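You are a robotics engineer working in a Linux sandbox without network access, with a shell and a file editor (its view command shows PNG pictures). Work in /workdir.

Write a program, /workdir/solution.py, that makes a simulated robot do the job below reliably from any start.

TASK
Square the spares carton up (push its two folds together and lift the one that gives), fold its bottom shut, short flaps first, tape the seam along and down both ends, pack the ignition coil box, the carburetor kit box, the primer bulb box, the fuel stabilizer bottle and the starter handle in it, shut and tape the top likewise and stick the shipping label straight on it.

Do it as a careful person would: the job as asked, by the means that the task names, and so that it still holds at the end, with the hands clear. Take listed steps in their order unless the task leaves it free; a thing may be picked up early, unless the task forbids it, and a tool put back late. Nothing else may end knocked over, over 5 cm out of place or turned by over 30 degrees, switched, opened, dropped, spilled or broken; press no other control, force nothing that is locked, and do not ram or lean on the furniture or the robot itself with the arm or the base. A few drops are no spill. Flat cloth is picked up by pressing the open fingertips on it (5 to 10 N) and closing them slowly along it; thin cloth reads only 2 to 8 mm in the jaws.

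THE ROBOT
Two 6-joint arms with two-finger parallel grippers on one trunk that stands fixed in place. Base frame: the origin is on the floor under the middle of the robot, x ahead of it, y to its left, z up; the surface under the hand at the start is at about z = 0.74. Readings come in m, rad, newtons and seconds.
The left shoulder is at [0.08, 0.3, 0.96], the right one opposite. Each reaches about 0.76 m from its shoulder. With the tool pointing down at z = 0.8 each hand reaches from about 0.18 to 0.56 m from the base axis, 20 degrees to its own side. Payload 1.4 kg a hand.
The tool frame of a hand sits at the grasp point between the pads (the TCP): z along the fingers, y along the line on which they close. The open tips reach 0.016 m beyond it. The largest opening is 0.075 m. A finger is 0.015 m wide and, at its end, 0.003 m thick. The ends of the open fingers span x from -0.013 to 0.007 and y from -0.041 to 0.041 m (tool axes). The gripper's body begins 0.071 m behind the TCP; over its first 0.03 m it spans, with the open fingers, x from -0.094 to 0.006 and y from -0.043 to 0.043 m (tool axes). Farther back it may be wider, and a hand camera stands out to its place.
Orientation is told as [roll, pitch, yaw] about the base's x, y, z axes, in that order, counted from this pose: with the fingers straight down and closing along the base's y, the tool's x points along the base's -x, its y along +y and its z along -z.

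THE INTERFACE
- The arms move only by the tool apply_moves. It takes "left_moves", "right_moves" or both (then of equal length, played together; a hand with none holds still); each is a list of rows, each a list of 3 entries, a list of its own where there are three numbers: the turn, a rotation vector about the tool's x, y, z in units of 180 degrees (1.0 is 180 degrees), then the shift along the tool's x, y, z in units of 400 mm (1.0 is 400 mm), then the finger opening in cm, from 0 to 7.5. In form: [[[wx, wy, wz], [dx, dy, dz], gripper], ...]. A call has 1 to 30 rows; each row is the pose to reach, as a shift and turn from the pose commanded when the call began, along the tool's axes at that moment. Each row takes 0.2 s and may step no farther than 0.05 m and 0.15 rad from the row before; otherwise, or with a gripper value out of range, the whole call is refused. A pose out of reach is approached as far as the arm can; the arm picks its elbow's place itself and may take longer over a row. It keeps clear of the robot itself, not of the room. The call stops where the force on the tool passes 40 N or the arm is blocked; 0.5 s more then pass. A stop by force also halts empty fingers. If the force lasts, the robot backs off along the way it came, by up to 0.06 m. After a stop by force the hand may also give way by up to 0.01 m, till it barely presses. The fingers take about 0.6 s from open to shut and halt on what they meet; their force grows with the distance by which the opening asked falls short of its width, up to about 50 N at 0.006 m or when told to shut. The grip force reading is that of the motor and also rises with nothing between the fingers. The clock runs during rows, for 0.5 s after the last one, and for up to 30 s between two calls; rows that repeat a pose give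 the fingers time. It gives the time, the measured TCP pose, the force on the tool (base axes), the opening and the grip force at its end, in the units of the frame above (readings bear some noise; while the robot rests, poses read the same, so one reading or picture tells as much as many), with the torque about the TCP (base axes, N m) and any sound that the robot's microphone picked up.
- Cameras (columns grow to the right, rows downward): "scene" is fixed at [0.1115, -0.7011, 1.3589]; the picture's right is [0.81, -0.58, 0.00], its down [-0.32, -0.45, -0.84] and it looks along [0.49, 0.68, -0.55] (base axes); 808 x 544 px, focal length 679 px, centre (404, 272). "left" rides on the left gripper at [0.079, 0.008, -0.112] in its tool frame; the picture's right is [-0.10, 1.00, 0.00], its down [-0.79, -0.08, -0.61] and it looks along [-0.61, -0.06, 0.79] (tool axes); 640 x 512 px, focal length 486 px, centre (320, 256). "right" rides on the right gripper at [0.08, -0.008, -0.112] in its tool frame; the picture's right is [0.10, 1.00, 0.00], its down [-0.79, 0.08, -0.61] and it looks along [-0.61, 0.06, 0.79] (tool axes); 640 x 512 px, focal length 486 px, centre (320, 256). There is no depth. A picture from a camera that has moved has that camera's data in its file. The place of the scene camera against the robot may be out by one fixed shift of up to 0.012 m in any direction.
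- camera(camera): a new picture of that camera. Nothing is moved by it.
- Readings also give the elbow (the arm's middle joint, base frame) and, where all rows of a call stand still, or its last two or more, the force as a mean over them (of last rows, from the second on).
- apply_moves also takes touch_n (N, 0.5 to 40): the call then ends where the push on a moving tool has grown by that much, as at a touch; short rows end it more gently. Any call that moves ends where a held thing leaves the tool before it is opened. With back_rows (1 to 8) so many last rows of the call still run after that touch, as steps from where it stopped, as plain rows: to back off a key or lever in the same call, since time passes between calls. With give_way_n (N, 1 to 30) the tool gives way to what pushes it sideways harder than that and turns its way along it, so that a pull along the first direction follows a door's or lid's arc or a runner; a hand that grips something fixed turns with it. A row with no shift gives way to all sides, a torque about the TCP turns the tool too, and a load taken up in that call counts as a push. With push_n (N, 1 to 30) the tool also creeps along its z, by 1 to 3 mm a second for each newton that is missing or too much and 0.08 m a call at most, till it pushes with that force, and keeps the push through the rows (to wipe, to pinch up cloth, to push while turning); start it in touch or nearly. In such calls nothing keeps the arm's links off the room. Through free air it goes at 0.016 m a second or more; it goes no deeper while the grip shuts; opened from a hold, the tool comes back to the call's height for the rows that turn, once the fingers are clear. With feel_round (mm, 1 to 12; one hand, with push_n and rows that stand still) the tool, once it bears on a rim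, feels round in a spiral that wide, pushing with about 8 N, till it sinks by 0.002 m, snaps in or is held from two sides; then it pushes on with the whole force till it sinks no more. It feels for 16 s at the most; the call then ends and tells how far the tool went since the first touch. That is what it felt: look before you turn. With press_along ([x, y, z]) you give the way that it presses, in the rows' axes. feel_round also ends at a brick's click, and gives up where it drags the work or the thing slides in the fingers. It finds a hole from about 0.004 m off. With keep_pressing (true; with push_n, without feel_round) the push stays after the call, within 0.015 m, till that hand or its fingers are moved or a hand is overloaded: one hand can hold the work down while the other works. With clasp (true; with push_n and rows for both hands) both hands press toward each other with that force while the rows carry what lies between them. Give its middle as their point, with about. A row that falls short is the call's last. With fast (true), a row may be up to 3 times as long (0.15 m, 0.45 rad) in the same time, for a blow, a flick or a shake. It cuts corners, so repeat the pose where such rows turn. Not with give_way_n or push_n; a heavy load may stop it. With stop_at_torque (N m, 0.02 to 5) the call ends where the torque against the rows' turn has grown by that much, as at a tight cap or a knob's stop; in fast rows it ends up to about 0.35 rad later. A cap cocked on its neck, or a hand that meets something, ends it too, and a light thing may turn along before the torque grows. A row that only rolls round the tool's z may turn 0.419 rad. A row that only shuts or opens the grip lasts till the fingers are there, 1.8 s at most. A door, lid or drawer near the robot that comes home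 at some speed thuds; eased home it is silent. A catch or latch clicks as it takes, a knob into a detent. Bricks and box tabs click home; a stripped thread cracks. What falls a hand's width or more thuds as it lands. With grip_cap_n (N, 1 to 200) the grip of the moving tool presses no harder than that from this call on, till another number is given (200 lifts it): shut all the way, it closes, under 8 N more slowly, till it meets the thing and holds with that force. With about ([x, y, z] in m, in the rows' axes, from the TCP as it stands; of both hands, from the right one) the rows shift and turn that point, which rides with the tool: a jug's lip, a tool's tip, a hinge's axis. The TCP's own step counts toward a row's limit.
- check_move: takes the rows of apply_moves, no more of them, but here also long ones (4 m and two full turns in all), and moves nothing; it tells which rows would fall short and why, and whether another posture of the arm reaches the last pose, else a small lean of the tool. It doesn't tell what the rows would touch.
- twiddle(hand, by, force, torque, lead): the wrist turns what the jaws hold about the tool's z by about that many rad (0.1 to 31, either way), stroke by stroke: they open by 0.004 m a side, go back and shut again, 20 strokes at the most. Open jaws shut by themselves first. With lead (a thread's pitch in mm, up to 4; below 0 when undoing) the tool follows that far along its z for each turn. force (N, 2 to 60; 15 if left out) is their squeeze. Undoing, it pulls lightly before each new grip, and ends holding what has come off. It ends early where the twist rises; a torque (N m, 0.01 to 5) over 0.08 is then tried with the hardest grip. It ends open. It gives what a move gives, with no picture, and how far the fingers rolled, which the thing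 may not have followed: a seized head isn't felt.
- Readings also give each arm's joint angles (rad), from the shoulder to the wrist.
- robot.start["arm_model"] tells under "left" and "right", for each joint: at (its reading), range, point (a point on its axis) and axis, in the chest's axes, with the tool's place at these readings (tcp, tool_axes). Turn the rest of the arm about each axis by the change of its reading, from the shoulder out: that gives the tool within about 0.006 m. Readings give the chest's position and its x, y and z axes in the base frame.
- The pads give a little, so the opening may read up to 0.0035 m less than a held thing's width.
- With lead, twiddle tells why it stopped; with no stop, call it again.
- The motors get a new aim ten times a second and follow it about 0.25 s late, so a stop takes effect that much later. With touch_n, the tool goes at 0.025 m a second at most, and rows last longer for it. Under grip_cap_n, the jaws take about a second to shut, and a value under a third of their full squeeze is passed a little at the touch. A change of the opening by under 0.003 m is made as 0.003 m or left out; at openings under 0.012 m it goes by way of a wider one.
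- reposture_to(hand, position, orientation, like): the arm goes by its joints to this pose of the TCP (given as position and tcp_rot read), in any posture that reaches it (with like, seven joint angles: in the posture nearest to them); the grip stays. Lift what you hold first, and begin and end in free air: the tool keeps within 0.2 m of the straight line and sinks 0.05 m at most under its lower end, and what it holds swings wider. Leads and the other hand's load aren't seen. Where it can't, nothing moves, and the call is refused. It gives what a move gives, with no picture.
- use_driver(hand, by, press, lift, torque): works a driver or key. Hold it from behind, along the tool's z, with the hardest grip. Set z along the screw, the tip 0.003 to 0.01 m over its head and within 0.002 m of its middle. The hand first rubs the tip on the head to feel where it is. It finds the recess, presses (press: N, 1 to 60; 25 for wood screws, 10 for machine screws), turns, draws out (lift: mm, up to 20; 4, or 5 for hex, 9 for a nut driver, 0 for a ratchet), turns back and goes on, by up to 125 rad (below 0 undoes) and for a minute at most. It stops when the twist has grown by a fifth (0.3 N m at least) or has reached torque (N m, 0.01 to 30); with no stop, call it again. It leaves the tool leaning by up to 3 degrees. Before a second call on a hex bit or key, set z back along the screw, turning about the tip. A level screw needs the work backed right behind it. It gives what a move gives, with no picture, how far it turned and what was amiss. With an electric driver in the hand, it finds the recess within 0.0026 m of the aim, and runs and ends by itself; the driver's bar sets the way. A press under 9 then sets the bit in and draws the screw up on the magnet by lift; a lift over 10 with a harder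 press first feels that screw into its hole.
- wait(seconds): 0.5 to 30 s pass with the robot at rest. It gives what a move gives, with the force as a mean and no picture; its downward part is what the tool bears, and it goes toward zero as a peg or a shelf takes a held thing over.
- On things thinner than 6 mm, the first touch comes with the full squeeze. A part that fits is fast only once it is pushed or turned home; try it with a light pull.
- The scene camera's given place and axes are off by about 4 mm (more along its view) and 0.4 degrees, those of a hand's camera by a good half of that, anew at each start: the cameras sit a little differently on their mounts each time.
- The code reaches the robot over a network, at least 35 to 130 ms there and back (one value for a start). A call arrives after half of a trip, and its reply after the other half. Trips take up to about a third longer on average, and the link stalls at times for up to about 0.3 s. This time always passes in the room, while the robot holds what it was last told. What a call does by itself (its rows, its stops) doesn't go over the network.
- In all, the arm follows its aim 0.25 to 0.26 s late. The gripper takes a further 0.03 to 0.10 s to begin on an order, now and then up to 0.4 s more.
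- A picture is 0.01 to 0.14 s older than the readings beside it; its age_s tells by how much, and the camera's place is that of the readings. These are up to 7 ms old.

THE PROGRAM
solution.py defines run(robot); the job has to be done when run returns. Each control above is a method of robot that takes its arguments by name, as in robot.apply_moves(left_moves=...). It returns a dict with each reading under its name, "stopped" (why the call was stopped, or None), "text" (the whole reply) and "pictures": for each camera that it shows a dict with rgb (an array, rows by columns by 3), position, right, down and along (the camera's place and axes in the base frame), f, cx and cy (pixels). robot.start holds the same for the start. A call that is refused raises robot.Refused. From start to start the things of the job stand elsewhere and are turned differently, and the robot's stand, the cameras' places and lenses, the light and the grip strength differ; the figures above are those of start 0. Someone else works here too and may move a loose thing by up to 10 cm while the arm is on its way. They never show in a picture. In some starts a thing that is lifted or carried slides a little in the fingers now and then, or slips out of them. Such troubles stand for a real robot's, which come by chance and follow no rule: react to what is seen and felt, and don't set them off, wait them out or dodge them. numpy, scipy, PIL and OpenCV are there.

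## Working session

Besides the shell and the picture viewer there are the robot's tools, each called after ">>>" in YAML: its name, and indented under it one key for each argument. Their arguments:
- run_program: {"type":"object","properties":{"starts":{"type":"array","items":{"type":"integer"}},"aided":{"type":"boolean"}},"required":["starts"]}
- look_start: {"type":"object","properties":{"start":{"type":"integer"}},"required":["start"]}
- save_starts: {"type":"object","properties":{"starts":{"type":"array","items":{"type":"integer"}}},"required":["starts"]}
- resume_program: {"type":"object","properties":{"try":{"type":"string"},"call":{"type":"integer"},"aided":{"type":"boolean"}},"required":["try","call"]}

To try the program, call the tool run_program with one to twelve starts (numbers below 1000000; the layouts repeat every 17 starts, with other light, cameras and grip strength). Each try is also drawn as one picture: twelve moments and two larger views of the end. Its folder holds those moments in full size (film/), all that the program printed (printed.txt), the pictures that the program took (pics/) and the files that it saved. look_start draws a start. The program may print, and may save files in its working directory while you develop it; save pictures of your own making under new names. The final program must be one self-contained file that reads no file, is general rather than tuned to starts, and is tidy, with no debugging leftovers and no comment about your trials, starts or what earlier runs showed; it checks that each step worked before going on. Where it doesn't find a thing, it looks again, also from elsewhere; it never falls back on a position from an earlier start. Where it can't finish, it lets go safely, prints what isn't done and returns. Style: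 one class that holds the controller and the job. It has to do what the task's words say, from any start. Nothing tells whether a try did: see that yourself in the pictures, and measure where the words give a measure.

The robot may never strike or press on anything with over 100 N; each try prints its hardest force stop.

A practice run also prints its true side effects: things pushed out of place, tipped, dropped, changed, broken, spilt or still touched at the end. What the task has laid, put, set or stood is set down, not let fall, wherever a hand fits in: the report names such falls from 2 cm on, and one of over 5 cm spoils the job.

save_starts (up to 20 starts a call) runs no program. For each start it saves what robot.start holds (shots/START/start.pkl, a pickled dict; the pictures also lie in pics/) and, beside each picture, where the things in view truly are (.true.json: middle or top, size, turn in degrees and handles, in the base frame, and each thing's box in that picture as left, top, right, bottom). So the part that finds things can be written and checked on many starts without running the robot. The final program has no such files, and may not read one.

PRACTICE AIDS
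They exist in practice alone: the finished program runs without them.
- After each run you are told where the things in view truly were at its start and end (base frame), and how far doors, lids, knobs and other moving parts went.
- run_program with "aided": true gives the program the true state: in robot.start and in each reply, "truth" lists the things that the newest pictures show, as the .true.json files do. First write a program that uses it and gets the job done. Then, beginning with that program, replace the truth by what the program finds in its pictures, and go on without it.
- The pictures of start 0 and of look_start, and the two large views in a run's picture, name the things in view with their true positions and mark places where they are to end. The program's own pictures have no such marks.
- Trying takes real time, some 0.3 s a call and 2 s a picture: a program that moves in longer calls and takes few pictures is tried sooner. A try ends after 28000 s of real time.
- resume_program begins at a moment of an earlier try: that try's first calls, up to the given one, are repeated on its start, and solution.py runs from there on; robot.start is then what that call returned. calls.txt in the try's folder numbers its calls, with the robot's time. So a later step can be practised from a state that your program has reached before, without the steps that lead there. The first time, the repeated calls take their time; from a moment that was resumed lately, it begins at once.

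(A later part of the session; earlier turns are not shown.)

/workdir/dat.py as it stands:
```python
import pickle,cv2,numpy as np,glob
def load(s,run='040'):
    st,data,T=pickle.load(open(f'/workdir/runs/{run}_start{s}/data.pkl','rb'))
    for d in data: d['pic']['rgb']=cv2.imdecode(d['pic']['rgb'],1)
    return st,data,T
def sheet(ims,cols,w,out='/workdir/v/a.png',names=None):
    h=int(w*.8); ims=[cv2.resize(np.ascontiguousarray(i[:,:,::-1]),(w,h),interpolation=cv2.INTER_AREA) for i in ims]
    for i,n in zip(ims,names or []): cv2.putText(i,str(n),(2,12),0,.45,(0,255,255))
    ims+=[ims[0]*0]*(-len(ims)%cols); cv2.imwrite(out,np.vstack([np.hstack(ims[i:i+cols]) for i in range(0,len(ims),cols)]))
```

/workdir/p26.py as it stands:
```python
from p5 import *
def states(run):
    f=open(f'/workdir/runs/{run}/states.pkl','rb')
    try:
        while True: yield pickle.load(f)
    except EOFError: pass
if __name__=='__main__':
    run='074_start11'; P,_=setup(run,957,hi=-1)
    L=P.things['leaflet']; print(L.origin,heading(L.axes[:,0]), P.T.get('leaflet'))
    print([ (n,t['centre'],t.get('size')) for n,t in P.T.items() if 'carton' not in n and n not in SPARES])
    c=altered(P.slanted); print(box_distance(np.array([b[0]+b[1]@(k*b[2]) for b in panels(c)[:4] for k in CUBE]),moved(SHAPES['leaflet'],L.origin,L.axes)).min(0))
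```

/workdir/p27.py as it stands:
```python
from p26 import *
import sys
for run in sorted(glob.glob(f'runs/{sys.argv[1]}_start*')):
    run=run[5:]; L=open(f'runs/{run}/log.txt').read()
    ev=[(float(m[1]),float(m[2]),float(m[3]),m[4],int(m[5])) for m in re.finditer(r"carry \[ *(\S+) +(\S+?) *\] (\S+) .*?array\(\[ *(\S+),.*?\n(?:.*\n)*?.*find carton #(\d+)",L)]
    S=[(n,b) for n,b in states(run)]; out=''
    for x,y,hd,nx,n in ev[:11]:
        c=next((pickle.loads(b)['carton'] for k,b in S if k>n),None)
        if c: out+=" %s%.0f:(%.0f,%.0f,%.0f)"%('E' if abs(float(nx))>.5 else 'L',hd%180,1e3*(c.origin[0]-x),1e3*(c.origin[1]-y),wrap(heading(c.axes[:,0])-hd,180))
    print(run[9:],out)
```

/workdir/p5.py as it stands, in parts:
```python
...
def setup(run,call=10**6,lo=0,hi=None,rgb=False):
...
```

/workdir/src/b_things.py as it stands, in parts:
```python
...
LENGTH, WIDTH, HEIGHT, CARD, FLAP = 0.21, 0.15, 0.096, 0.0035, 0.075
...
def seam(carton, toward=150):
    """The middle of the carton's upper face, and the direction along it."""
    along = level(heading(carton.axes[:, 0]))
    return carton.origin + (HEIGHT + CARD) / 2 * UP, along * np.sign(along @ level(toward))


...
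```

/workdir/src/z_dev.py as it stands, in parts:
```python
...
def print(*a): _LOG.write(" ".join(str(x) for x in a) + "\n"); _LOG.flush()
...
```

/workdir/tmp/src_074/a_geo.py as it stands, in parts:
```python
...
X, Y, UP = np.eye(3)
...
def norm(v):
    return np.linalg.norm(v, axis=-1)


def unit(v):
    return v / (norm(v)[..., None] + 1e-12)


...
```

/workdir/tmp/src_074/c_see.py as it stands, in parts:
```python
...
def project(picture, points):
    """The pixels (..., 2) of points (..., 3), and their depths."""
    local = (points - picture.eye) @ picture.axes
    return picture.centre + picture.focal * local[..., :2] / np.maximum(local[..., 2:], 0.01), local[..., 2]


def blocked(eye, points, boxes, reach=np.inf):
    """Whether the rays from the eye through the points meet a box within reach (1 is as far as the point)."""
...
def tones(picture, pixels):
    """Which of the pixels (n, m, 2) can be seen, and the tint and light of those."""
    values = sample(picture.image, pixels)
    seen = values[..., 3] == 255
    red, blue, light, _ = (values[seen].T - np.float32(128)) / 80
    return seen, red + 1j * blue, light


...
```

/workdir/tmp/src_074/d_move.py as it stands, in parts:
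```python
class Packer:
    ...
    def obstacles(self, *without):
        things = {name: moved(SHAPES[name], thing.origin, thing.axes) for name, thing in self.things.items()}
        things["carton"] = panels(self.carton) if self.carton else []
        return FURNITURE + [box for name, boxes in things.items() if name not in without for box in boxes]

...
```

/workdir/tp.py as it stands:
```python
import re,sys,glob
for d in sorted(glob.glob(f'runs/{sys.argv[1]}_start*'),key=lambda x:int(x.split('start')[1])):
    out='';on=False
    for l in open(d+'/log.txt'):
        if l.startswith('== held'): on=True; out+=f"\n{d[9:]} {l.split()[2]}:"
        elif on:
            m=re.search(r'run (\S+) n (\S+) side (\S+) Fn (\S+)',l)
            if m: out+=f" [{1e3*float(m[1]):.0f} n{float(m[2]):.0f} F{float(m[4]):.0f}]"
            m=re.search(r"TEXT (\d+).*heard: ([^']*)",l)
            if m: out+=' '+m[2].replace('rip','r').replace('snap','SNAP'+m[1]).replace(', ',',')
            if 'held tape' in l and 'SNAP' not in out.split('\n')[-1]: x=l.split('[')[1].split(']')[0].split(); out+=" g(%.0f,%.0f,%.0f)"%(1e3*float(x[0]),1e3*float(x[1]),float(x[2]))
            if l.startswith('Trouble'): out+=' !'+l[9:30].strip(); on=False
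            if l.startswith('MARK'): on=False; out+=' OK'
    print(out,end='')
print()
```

```bash
cd /workdir; cat src/g_job.py
```

```text
    # ------------------------------------------------------------ the carton

    def plan_carry(self, start, goal):
        """How both hands clasp the carton by two walls and take it to the goal: their ways and the plan's worth."""
        spin = rotvec_of(goal.axes @ start.axes.T)
        count = 2 + int(np.degrees(norm(spin)) / 8)
        cartons = [standing(start, origin=start.origin + (goal.origin - start.origin) * f, axes=turn(spin * f) @ start.axes)
                   for f in np.linspace(0, 1, count)]
        cartons = [start] + [altered(c, origin=c.origin + 0.014 * UP) for c in cartons] + [goal]
        around, lean, flip, roll = np.array(list(product(range(0, 360, 6), (52, 58, 64, 70), (0, 180), (0, 18, -18)))).T
        turns, boxes = about(X, around) @ about(Y, -lean) @ about(Y, -90) @ about(UP, 90 + flip + roll), self.obstacles("carton")

        def poses(normal, carton, gap, rows=slice(None)):
            R = carton.axes @ frame(UP, normal) @ turns[rows]
            spot = normal * (np.abs(normal) @ vec(LENGTH, WIDTH, 0) / 2 + CARD + gap)
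            return touching(carton.origin + carton.axes @ spot, carton.axes @ normal, R), R

        def stages_of(option, h):
            some = [(start, 0.025), (goal, 0.025)] + [(c, 0) for c in [start, goal] + cartons[1:-1:3] + cartons[-2:-1]]
            return [(*poses(option[h], c, gap), boxes, panels(c)) for c, gap in some], abs(lean - 62) / 60 + abs(roll) / 50

        normals = [n for n in (X, -X, Y, -Y) if max(abs(c.axes[2] @ n) for c in (start, goal)) < 0.3
                   and (start.axes + goal.axes)[1] @ n > 0.3]
        found, worth = self.share([{h: SIDE[h] * normal for h in HANDS} for normal in normals], stages_of)
        if found is None:
            return SimpleNamespace(worth=worth, goal=goal)
        normal, picks = found[0]["left"], found[1]
        steps = [(start, 0.025, 0), (start, 0, 0)] + [(c, 0, 7) for c in cartons] + [(goal, 0, 0), (goal, 0.025, 0)]
        ways = {h: [(*poses(normal * SIDE[h], c, gap, k), 0, -squeeze * SIDE[h] * c.axes @ normal) for c, gap, squeeze in steps]
                for h, k in picks.items()}
        return SimpleNamespace(worth=worth, goal=goal, ways=ways,
                               note=(normal, {h: (around[k], lean[k], flip[k], roll[k]) for h, k in picks.items()}),  #D
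                               )

    def carry(self, plan):
        print("   carry", plan.goal.origin[:2], round(heading(plan.goal.axes[:, 0])), plan.goal.axes[:, 2].round(), round(plan.worth, 2), str(plan.note).replace("np.int64", ""))  #D
        self.reach(plan.ways)
        self.maybe = [plan.goal]
        for rows, speed, hold in ((slice(1, 3), 0.05, 1), (slice(3, -3), 0.1, 0), (slice(-3, None), 0.05, 0)):
            self.move({h: way[rows] for h, way in plan.ways.items()}, speed=speed, hold=hold)
        self.carton, self.maybe = plan.goal, [self.carton]
        self.see_carton()

    @staticmethod
    def good_enough(plans):
        """The first plan that is at ease, else the best."""
        seen = []
        for plan in plans:
            seen.append(plan)
            if plan.worth > 0.35:
                break
        return max(seen, key=lambda plan: plan.worth)

    def stand(self, end, place):
        """Stands the carton at a work place with this end up: tips it as often as it takes, and turns it."""
        def at(origin, bearing, tip=0):
            return standing(carton, origin=origin, axes=about(UP, wrap(bearing - now, 180)) @ carton.axes @ about(X, tip))

        for _ in range(8):
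            carton, bearing = self.carton, heading(place.axes[:, 0])
            rise, now = (2 * end - 1) * carton.axes[2, 2], heading(carton.axes[:, 0])
            if rise > 0.9 and abs(wrap(bearing - now, 180)) < 8 and norm((carton.origin - place.origin)[:2]) < 0.02:
                return
            tips = [tip for tip in (90, -90) if (2 * end - 1) * (carton.axes @ about(X, tip))[2, 2] > rise + 0.5]
            if tips:
                spots = [self.across.origin + vec(x, y, 0) for y, x in product((0, 0.035, -0.035), (0, -0.025, 0.025))]
                tips.sort(key=lambda tip: (at(spots[0], 90, tip).axes @ at(spots[0], 90).axes.T)[2, 0])
                tipped = self.good_enough(altered(self.plan_carry(at(spot, 90), at(spot, 90, tip)), spot=spot)
                                          for spot, tip in product(spots, tips))
                there = abs(wrap(now - 90, 180)) < 5 and norm((carton.origin - tipped.spot)[:2]) < 0.012
                goals = [tipped.goal] + [at(tipped.spot, 90)] * (not there)
            else:
                goals = [at(place.origin, bearing)] + [at(place.origin, now + wrap(bearing - now, 180) / 2)] * bool(
                    abs(wrap(bearing - now, 180)) > 20)
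            plan = self.good_enough(self.plan_carry(carton, goal) for goal in goals)
            if plan.worth == -np.inf:
                raise RuntimeError("the carton can't be clasped")
            self.carry(plan)
        raise RuntimeError("the carton didn't come to stand as it should")

    # ------------------------------------------------------------ the flaps

    def plan_flap(self, h, carton, end, wall, stages, radius, side, aside, fence):
        """How a hand bears on a flap, from outside (side 1) or from inside (-1).

        A stage gives the flap's angle (None: at rest), the tips' gap from it and their distance from the hinge."""
        turns, follow = np.concatenate([self.turns] * 2), np.repeat([0.0, 0.3], len(self.turns))
        rest, boxes = carton.flaps[end, wall], self.obstacles("carton") + fence
        head_on = np.abs(turns[:, :, 2] @ walls(carton)[2][wall])

        def poses(rows, angle, gap=0.0, out=radius):
            angle = rest if angle is None else angle
            inner = max(angle, 0) if side > 0 else angle
            hinge, edge, face = flap_frame(carton, end, wall, inner)
            R = turn(np.outer(follow[rows], np.radians(inner) * np.cross(face, edge))) @ turns[rows]
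            point = hinge + FLAP * flap_frame(carton, end, wall, angle)[1] - (FLAP - out) * edge
            return touching(point + side * (CARD / 2 + gap) * face + aside * walls(carton)[1][wall % 2], side * face, R), R, side * face

        def at(angle, gap=0.0, out=radius, force=0.0):
            p, R, face = poses(slice(k, k + 1), angle, gap, out)
            return p[0], R[0], 0, -face * force

        k, worth = self.best(h, [(*poses(slice(None), *stage)[:2], boxes,
                                  panels(bent(carton, end, [wall], rest if stage[0] is None else stage[0]))) for stage in stages],
                             0.2 * (1 + side * turns[:, :, 2] @ flap_frame(carton, end, wall, side * 60)[2])
                             + 8 * np.maximum(head_on - 0.45, 0) * (rest < 25))
        return SimpleNamespace(hand=h, end=end, wall=wall, side=side, radius=radius, at=at, worth=worth, fresh=abs(rest) < 15, angle=rest,
                               force=CREASE[wall % 2] / radius)

    def plan_flaps(self, end, flaps, stages, radii, side=1, asides=(0,)):
        """Each hand's work on the flap of its side. The arms keep to their sides of the carton's middle."""
        middle, along, inward, _ = walls(self.carton)
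        near, far = sorted(flaps, key=lambda i: -middle[i][1])
        fence = [(self.carton.origin, frame(UP, inward[near]), vec(0.001, 0.4 if flaps == SHORT else 0.15, 0.6))]
        works = [max((self.plan_flap(h, self.carton, end, wall, stages, radius, side, aside, fence) for aside in asides),
                     key=lambda work: work.worth) for h, wall, radius in zip(HANDS, (near, far), radii)]
        print("   plans", [round(float(work.worth), 2) for work in works])  #D
        if min(work.worth for work in works) == -np.inf:
            raise RuntimeError("the flaps are out of reach")
        return works

    def sweep(self, works, goal):
        """Pushes flaps on step by step, each time with the force that the last step took; tells whether they got there."""
        for step in range(12):
            ways, gains = {}, []
            for work in works:
                angles = work.angle + work.side * np.arange(-20, 50, 1.5)
                misses = np.array([p + R @ TIP for p, R, *_ in map(work.at, angles)]) - self.point(work.hand)
                now = angles[np.argmin(norm(misses))]
                felt = self.felt(work.hand) @ work.at(now, force=1)[3]
                print("   sweep", work.hand, round(now), "off %.3f" % norm(misses).min(), "f %.1f" % felt, self.felt(work.hand).round(1))  #D
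                left = work.side * (goal - now)
                if work.fresh and (step == 2 and felt < 0.35 * work.force or norm(misses).min() > 0.0135):
                    return False
                if left > 3:
                    force = np.clip(felt, 0.5 * work.force, 1.4 * work.force)
                    ways[work.hand] = [work.at(now + work.side * min(22, left + 3) * f / 3, force=force) for f in (1, 2, 3)]
                    gains.append(work.side * (now - work.angle))
                work.angle = now
            if not ways or step > 1 and max(gains) < 2.5:
                break
            self.move(ways, speed=0.07, strict=False)
        return all(work.side * (goal - work.angle) < 12 for work in works)

    def let_spring(self, works, seconds):
        """Holds the flaps till their creases have set, lets them spring back and looks which of them have been bent."""
        self.trace("bent")  #D
        self.wait(seconds)
        self.move({work.hand: [work.at(work.angle * f) for f in np.linspace(0.95, 0.5, 5)] + [work.at(0.45 * work.angle, 0.015)]
                   for work in works}, speed=0.06)
        states = [self.carton]
        for work in works:
            states = [bent(state, work.end, [work.wall], 0.58 * work.angle) for state in states] + states
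        self.carton, *self.maybe = states
        self.see_carton()

    def splay(self, end, flaps, angle):
        """Bends two opposite flaps out."""
        stages = [(None, 0.012), (None, 0.012, FLAP + 0.02), (-18,), (angle / 2,), (angle,)]
        works = self.plan_flaps(end, flaps, stages, (0.056, 0.056), -1, (0, 0.02, -0.02))
        self.reach({work.hand: [work.at(*stages[1])] for work in works})
        self.move({work.hand: [work.at(*stages[0]), work.at(None)] for work in works}, speed=0.06)
        self.settle(*HANDS, within=0.003)
        self.sweep(works, angle)
        self.let_spring(works, 4)

    def fold(self, end, flaps):
        """Bends two opposite flaps in at once, so that each hand takes up the other's push; tells whether both came.

        Where one has been bent already, its hand pins the carton down by it while the other is bent."""
        radii = (0.06, 0.051) if flaps == LONG else (0.055, 0.055)
        works = self.plan_flaps(end, flaps, [(90,), (45,), (0,), (None, 0.004), (None, 0.02)], radii)
        self.reach({work.hand: [work.at(None, 0.02)] for work in works})
        self.move({work.hand: [work.at(None)] for work in works}, speed=0.05)
        self.settle(*HANDS, within=0.003)
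        behind, ahead = sorted(works, key=lambda work: work.angle)
        if ahead.angle > max(behind.angle, 0) + 25:
            self.sweep([ahead], 90)
            self.nudge(ahead.hand, push=5 * walls(self.carton)[2][ahead.wall] - 15 * UP)
            done = self.sweep([behind], 90)
        else:
            done = self.sweep(works, 90)
        self.let_spring(works, 4 if flaps == LONG and done else 0.5)
        return done and self.carton.flaps[end, flaps].min() > 25

    def crease(self, end):
        """Bends both short flaps on into the carton, so far that they spring back only till they lie level."""
        angle = 152 if end == BOTTOM else 145
        works = self.plan_flaps(end, SHORT, [(angle,), (90,), (None,), (None, 0.02)], (0.05, 0.05), asides=(0, 0.02, -0.02))
        self.reach({work.hand: [work.at(None, 0.02)] for work in works})
        self.move({work.hand: [work.at(None)] for work in works}, speed=0.06)
        done = self.sweep(works, 90) and self.sweep(works, angle)
        self.let_spring(works, 10)
        return done

    def shut_short(self, end):
        """Folds the short flaps in; where they stay up, the long ones are bent out of their way."""
        self.stand(end, self.across)
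        if self.carton.flaps[end, SHORT].min() < 30 and not self.fold(end, SHORT):
            if self.carton.flaps[end, SHORT].max() < 25:
                self.stand(end, self.slanted)
                self.splay(end, LONG, -35)
            raise RuntimeError("the short flaps didn't go down")
        if not self.crease(end):
            raise RuntimeError("the short flaps didn't go down far enough")

    def shut_long(self, end):
        self.stand(end, self.slanted)
        if not self.fold(end, LONG):
            if self.failures and self.carton.flaps[end, LONG].max() < 15:
                self.shut_short(end)
            raise RuntimeError("the long flaps didn't go down")
```

View /workdir/v/a.png

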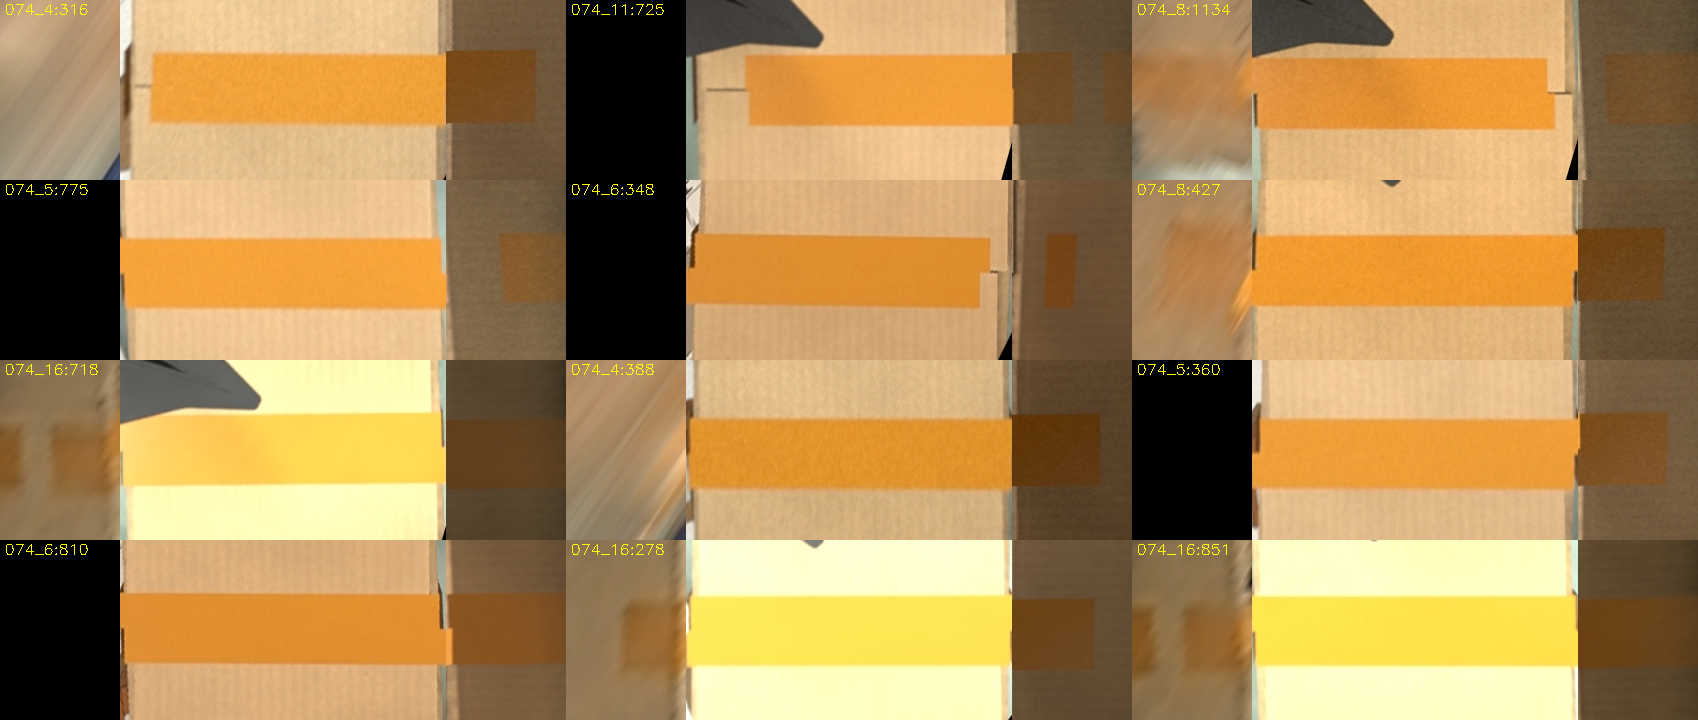

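```bash
cd /workdir; cat > p28.py <<'EOF'
"""tape contrast per cell: p28.py run_start:call ..."""
from p5 import *
def profile(P,pictures):
    top,along=seam(P.carton); across=np.cross(UP,along); half=LENGTH/2+CARD
    spots=[(top+x*along,UP) for x in np.linspace(-0.094,0.094,10)]
    spots=[(top-half*along-z*UP,-along) for z in (0.05,0.03,0.011)]+spots+[(top+half*along-z*UP,along) for z in (0.011,0.03,0.05)]
    out=[]
    for spot,normal in spots:
        points=spot+np.array([-0.048,-0.042,-0.036,-0.012,-0.006,0.006,0.012,0.036,0.042,0.048])[:,None]*across
        best=None
        for p in pictures:
            q=unit(p.eye-spot)@normal
            seen,tint,light=tones(p,project(p,points[None])[0]); seen=seen[0]
            if q<0.3 or blocked(p.eye,spot[None],P.obstacles('carton'),0.98)[0]: continue
            b=np.full(10,np.nan); b[seen]=tint.imag
            mid=b[3:7]; sides=np.r_[b[:3],b[7:]]
            if np.isnan(mid).sum()>1 or np.isnan(sides).sum()>3: continue
            w=q*p.focal/norm(p.eye-spot)
            if best is None or w>best[0]: best=w,np.nanmedian(sides)-np.nanmedian(mid)
        out.append('  .  ' if best is None else '%5.2f'%best[1])
    return ' '.join(out[:3])+' |'+' '.join(out[3:13])+' |'+' '.join(out[13:])
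for arg in sys.argv[1:]:
    run,n=arg.split(':'); n=int(n); P,pics=setup(run.replace('_','_start'),n,lo=n-9)
    print('%-12s'%arg,profile(P,pics))
EOF
python3 p28.py 074_4:316 074_11:725 074_8:1134 074_5:775 074_6:348 074_8:427 074_16:718 074_4:388 074_5:360 074_6:810 074_16:278 074_16:851; grep -h "MARK taping" runs/074_start*/log.txt | wc -l; python3 tp.py 074 | head -70 | cut -c1-220
```

```text
074_4:316      .     .     .   | 0.01  0.62  0.64  0.64  0.64  0.67  0.66  0.67  0.65  0.66 | 0.51  0.42  0.38
074_11:725     .     .     .   | 0.00  0.00  0.51  0.56  0.59  0.60  0.61  0.63  0.63  0.63 | 0.28  0.28  0.01
074_8:1134     .     .     .   | 0.39  0.47  0.53  0.59  0.58  0.62  0.61  0.59  0.63  0.03 | 0.00  0.18  0.19
074_5:775      .     .     .   | 0.67  0.65  0.66  0.66  0.66  0.66  0.65  0.46  0.50  0.53 |-0.01  0.01  0.28
074_6:348      .     .     .   | 0.61  0.62  0.63  0.64  0.66  0.65  0.67  0.67  0.69  0.11 | 0.01  0.51  0.01
074_8:427      .     .     .   | 0.65  0.64  0.65  0.66  0.65  0.65  0.66  0.67  0.66  0.67 | 0.41  0.33  0.31
074_16:718    0.07  0.26  0.33 | 0.40  0.38  0.62  0.55  0.58  0.61  0.62  0.62  0.60  0.61 | 0.33  0.29  0.26
074_4:388      .     .     .   | 0.67  0.66  0.65  0.66  0.66  0.66  0.67  0.66  0.67  0.55 | 0.48  0.44  0.34
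074_5:360      .     .     .   | 0.66  0.66  0.65  0.66  0.67  0.67  0.67  0.67  0.66  0.55 | 0.42  0.32  0.31
074_6:810      .     .     .   | 0.62  0.64  0.66  0.65  0.67  0.67  0.67  0.46  0.49  0.51 | 0.47  0.43  0.39
074_16:278     .     .     .   | 0.75  0.74  0.71  0.70  0.74  0.74  0.71  0.73  0.73  0.73 | 0.52  0.42  0.36
074_16:851     .     .     .   | 0.72  0.73  0.74  0.73  0.73  0.71  0.71  0.71  0.53  0.56 | 0.37  0.36  0.26
19

start1 #315: g(-1,1,-0) r [-159 n-0 F5] r [-154 n0 F5] [-149 n0 F5] [-142 n0 F4] [-128 n-5 F2] [-87 n-6 F-1] [-64 n-5 F2] r [-38 n-0 F5] r [-15 n0 F5] [-14 n0 F5] r,r [21 n2 F4] r [55 n1 F4] r,r [90 n0 F4] [137 n-3 F-1] 
start3 #287: g(-0,0,3) r [-159 n-0 F6] [-158 n0 F5] r [-150 n1 F5] [-147 n1 F4] [-131 n-3 F3] r [-91 n-8 F-1] r [-74 n-6 F2] [-60 n-4 F3] r [-34 n-0 F4] r [-21 n1 F4] [-20 n0 F4] r,r [11 n1 F4] r,r [41 n2 F3] r [74 n2 F4
start3 #713: g(-5,1,1) r [-159 n-0 F6] [-155 n-0 F5] [-151 n1 F5] r [-146 n0 F4] [-139 n-0 F3] [-128 n-2 F2] [-96 n-3 F1] r [-78 n-2 F3] r [-65 n0 F4] r [-44 n2 F6] r [-20 n2 F6] [-19 n1 F5] r [14 n1 F4] r,r [46 n2 F4] r
start4 #271: g(1,-0,0) r [-159 n0 F5] r [-151 n-0 F4] [-144 n0 F4] [-129 n-4 F2] [-87 n-5 F-0] SNAP284,r [-69 n-4 F2] r [-48 n-1 F5] r [-17 n1 F4] [-15 n1 F4] r,r [18 n1 F4] r [53 n2 F4] r,r [88 n0 F3] [118 n-4 F-1] [151
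start4 #339: g(3,1,4) r [-159 n0 F6] r [-148 n2 F5] [-135 n0 F3] [-99 n-6 F-1] [-80 n-4 F2] r [-63 n-3 F3] r [-38 n0 F5] r [-16 n-1 F5] [-15 n-0 F5] r,r [20 n1 F5] r,r [56 n2 F6] r [92 n1 F6] [137 n-2 F1] [148 n-5 F3] [1
start5 #308: g(-0,1,1) r [-159 n-0 F5] [-159 n0 F5] [-154 n0 F5] r [-153 n0 F5] [-147 n0 F4] [-144 n1 F4] [-128 n-3 F2] [-90 n-6 F-1] r [-72 n-4 F2] r [-58 n0 F4] r [-29 n1 F4] [-18 n-0 F4] r [-16 n-0 F4] r [15 n2 F4] r 
start5 #722: g(1,0,4) r [-159 n-0 F5] [-155 n-1 F5] [-153 n0 F5] r [-146 n-0 F4] [-142 n0 F3] [-138 n-0 F3] [-126 n-4 F2] r [-90 n-6 F-0] r [-73 n-3 F2] r [-60 n-1 F4] r [-35 n1 F4] r [-20 n0 F4] [-18 n-0 F4] r [14 n2 F4
start6 #297: g(1,1,3) r [-159 n-0 F5] [-158 n0 F5] [-151 n-0 F5] r [-146 n1 F4] [-141 n1 F3] [-134 n0 F3] [-115 n-2 F1] r [-78 n-2 F2] r [-64 n-0 F4] r [-43 n-0 F5] r [-20 n1 F4] [-19 n1 F4] r [11 n1 F5] r,r [43 n1 F5] r
start6 #759: g(3,-0,3) r [-159 n-0 F6] [-156 n0 F5] r [-151 n-1 F5] [-146 n-1 F4] [-144 n-0 F4] [-137 n-1 F3] [-119 n-4 F2] r [-85 n-4 F1] r [-67 n-4 F4] r [-50 n1 F6] r [-23 n1 F6] [-22 n1 F6] r [8 n0 F6] r [34 n2 F4] r
start7 #315: g(2,1,2) r [-159 n-0 F5] [-156 n0 F5] r [-148 n-0 F5] [-143 n-1 F4] [-136 n-1 F3] [-105 n-6 F-0] r [-81 n-5 F2] r [-62 n-4 F3] r [-36 n0 F5] r [-17 n-0 F5] [-16 n-1 F5] r [17 n0 F5] r [50 n1 F4] r [83 n1 F6]
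start7 #753: g(-0,1,3) r [-159 n-0 F6] [-159 n-1 F5] [-153 n-1 F5] r [-150 n0 F4] [-144 n-0 F4] [-141 n-0 F3] [-132 n-3 F2] [-118 n-4 F1] r [-86 n-4 F1] [-72 n-3 F2] r [-60 n-0 F4] r [-36 n0 F4] r [-23 n1 F4] [-22 n1 F4]
start8 #372: g(-1,0,-1) r [-159 n-0 F6] r [-159 n0 F5] [-158 n0 F5] r [-152 n1 F5] [-152 n0 F4] [-150 n-0 F4] [-143 n0 F4] [-143 n-0 F3] [-140 n0 F2] [-116 n-5 F-0] r [-76 n-5 F2] r [-63 n-3 F4] r [-42 n-1 F4] r [-22 n1 
start8 #452: g(-2,-1,5) r [-159 n-0 F6] [-154 n1 F5] r [-150 n0 F5] [-147 n-0 F4] [-138 n-0 F3] [-124 n-3 F1] [-87 n-4 F-1] r [-69 n-3 F2] r [-51 n1 F4] r [-19 n1 F4] [-18 n1 F4] [15 n-0 F4] [49 n2 F5] SNAP474 [83 n0 F5]
start8 #527: g(-1,1,3) r [-159 n0 F6] [-156 n1 F5] r [-148 n0 F4] [-142 n-0 F3] [-130 n-1 F2] [-92 n-5 F-1] r [-75 n-3 F2] r [-61 n-2 F4] r [-36 n1 F4] r [-18 n1 F4] [-17 n0 F4] r [16 n1 F4] r,r [50 n2 F4] r [85 n1 F4] [
start8 #597: g(1,1,3) r [-159 n0 F6] [-157 n1 F5] r [-151 n-0 F4] [-147 n0 F4] [-145 n0 F3] [-131 n-4 F2] [-94 n-7 F-2] r [-77 n-5 F1] r [-63 n-4 F2] r [-38 n-1 F3] r [-18 n0 F2] [-17 n-0 F2] r [16 n1 F2] r [49 n1 F2] r 
start8 #684: g(-3,-0,2) r [-159 n-0 F6] r [-151 n1 F5] [-145 n0 F4] [-143 n0 F3] [-129 n-3 F2] [-91 n-6 F-2] r [-72 n-3 F1] r [-55 n0 F4] r [-22 n1 F4] [-21 n0 F4] r [14 n2 F4] r [49 n2 F4] r [86 n-0 F6] r [118 n-3 F3] [
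start8 #1085: g(-7,0,2) r [-159 n-0 F5] [-155 n-0 F5] [-150 n-0 F5] [-144 n-1 F4] [-135 n-1 F2] [-117 n-2 F0] r [-91 n0 F1] r [-77 n1 F3] r [-65 n2 F4] r [-44 n1 F4] r [-20 n2 F4] [-19 n2 F4] r [16 n2 F4] r,r [49 n0 F1] 
start10 #358: g(2,-2,6) r [-159 n-0 F5] [-155 n-1 F5] r [-153 n-0 F5] [-145 n0 F4] [-139 n0 F3] [-128 n-3 F2] r [-89 n-6 F-1] r [-72 n-4 F2] [-58 n-1 F4] r [-29 n1 F4] [-19 n1 F4] r [-18 n-0 F4] r [13 n2 F4] r [46 n1 F4]
start10 #802: g(1,-3,5) r [-159 n-0 F5] [-158 n-1 F5] r [-149 n-0 F5] [-144 n0 F4] [-139 n0 F3] [-130 n-2 F2] r [-109 n-3 F-0] r [-81 n-2 F2] r [-66 n-1 F3] r [-46 n-0 F4] r [-20 n1 F4] r [-18 n1 F4] r [17 n1 F3] r [51 n
start11 #277: g(-2,1,-2) r [-159 n-0 F5] [-157 n-1 F5] [-151 n-0 F4] r [-147 n1 F4] [-146 n-0 F3] [-138 n-0 F3] [-131 n-0 F2] r [-114 n-2 F1] r [-80 n-2 F2] r [-64 n-0 F4] r [-41 n1 F4] r [-17 n0 F4] [-14 n-0 F4] r,r [20
start11 #673: g(3,1,2) r [-159 n0 F5] r [-148 n-1 F5] [-134 n-0 F3] [-107 n-3 F-0] [-83 n-1 F2] [-67 n-2 F2] SNAP687,r [-49 n0 F4] r [-19 n1 F5] r [-17 n0 F4] r [14 n1 F3] r [46 n1 F1] r [81 n-0 F4] [100 n0 F2] [132 n1 F
start11 #751: g(2,1,2) r [-159 n-0 F5] [-153 n-0 F4] [-144 n-0 F4] [-134 n-0 F2] [-114 n-3 F-0] r [-83 n-3 F1] r [-72 n-3 F2] [-59 n0 F3] r [-36 n1 F3] r [-22 n0 F1] [-21 n-0 F1] r [11 n1 F2] r [44 n2 F2] r [79 n-0 F2] [
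start11 #828: g(1,1,1) r [-159 n-0 F5] [-151 n0 F5] r [-144 n-0 F4] [-132 n0 F3] [-98 n-3 F0] r [-79 n-2 F4] r [-63 n-1 F5] r [-36 n-0 F6] r [-16 n-0 F5] [-15 n-0 F5] r [19 n1 F4] r [54 n1 F4] r [140 n-18 F3] SNAP852 [15
start11 #902: g(-0,1,2) !the tape didn't stick
start14 #318: g(2,1,3) r [-158 n0 F5] r [-147 n1 F4] [-126 n-2 F2] [-85 n-3 F-0] [-69 n-1 F2] SNAP331,r [-51 n2 F4] r [-17 n1 F4] [-16 n1 F4] r,r [19 n1 F5] r,r [55 n1 F4] r,r [90 n-0 F3] [119 n-2 F2] [143 n0 F0] [154 n-
start14 #378: !the tape gun has slip
start14 #411: g(4,-2,4) r [-153 n-0 F6] [-121 n-7 F4] r [-72 n-6 F1] r [-49 n-3 F6] r [-15 n0 F7] [-15 n-0 F7] r,r [22 n1 F7] r [57 n2 F8] r [90 n1 F7] [130 n-6 F2] [145 n-7 F3] [153 n-8 F3] r [155 n-6 F5] SNAP437 OK
start14 #853: g(3,-0,2) r [-159 n-0 F5] r [-152 n0 F5] [-146 n-0 F4] [-136 n-2 F3] [-116 n-6 F0] [-75 n-5 F1] r [-58 n-4 F4] r [-29 n-0 F4] [-19 n1 F5] [-18 n1 F5] r,r [13 n2 F4] r [47 n1 F4] r [79 n1 F4] r [93 n2 F3] [1
start16 #228: g(1,-0,4) r [-159 n-0 F6] [-154 n0 F5] r [-150 n0 F5] [-145 n-0 F4] [-138 n-0 F3] [-115 n-6 F0] r [-75 n-5 F1] r [-59 n-4 F4] r [-29 n-0 F5] r [-17 n-0 F5] [-16 n1 F5] r,r [17 n0 F5] r [50 n1 F4] r [82 n1 F
start16 #671: g(4,0,4) r [-159 n-0 F6] [-156 n0 F5] r [-148 n-1 F4] [-140 n-1 F3] [-120 n-7 F1] [-78 n-7 F1] r [-59 n-6 F2] r [-31 n-2 F4] [-19 n0 F4] [-17 n1 F4] r [16 n1 F2] r [50 n1 F3] r [83 n2 F4] r [99 n2 F2] [138 
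start16 #743: g(-0,-2,8) !the tape didn't stick
start16 #803: g(1,-1,6) r [-159 n-0 F6] [-153 n0 F5] r [-147 n-0 F4] [-138 n0 F4] [-119 n-6 F2] [-81 n-4 F2] r [-63 n-4 F4] r [-40 n0 F6] r [-18 n-0 F6] [-17 n1 F6] r [16 n0 F5] r [48 n2 F5] r [80 n0 F5] r [94 n1 F3] [13
```

```bash
cd /workdir; python3 p27.py 074 | cut -c1-170 | awk '{print}' | head -90
```

```text
1  E90:(-3,-1,-3) E150:(-1,3,0) E90:(-0,2,0) E90:(-3,2,-0) E90:(-1,0,-2)
10  E90:(3,-4,1) E90:(-1,-2,-0) E150:(2,0,-1) E90:(0,-0,-0) E90:(-5,-2,0) E90:(-1,-1,-0) E150:(0,-3,-1) E80:(1,-1,1)
11  E90:(1,-1,0) E150:(-1,-2,-2) E90:(1,1,1) E90:(-3,0,0) E90:(-1,2,-1) E150:(-7,-1,-1) L150:(-4,1,20) L150:(-8,6,16) L150:(1,3,20) L150:(10,1,25) L150:(-5,4,21)
12 
14  E90:(3,-4,0) E90:(1,-2,-0) E150:(-0,-1,1) E90:(-4,2,1) E90:(-4,0,1) E90:(-5,1,1) E150:(-4,4,-3) E80:(-5,5,4)
16  E90:(2,-4,-1) E90:(1,0,1) E150:(-1,-0,-0) E90:(3,1,1) E90:(1,0,-0) E90:(0,-0,-1) E150:(-1,-2,-1) L150:(-5,0,0) E80:(-2,-1,-1)
3  E90:(-0,0,1) E90:(1,-2,-2) E150:(1,0,3) E90:(-2,1,0) E90:(-1,0,-0) E90:(2,-0,-3) E150:(-0,-0,-2) E80:(-2,2,-2)
4  E90:(0,-0,1) E150:(-1,2,-1) E90:(-2,2,1) E90:(-3,-1,0) E90:(2,0,-1)
5  E90:(-2,-1,0) E90:(1,-1,0) E150:(-0,-1,1) E90:(2,3,1) E90:(0,1,1) E90:(0,-1,-1) E119:(-3,-2,-4) L150:(-0,-2,5) L60:(4,2,-2)
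6  E90:(1,-2,1) E90:(-2,-0,-1) E150:(-1,-0,-0) E90:(1,2,-0) E90:(-3,-1,0) E90:(-1,-1,-2) E120:(-2,-0,-4) E133:(-1,3,-2) L150:(1,0,1) L60:(5,4,-1)
7  E90:(-1,-4,-0) E90:(-10,1,2) E150:(-1,-0,-1) E90:(3,2,1) E90:(-3,0,1) E90:(-1,1,-0) E120:(-3,1,-2) L150:(-2,-3,5) L50:(4,2,-1)
8  E90:(2,-1,-0) E150:(1,-1,0) L150:(-2,-2,-0) E90:(4,-1,1) E90:(1,-2,-0) E90:(3,-3,-2) E150:(1,-1,-2) E80:(1,-2,-1)
```

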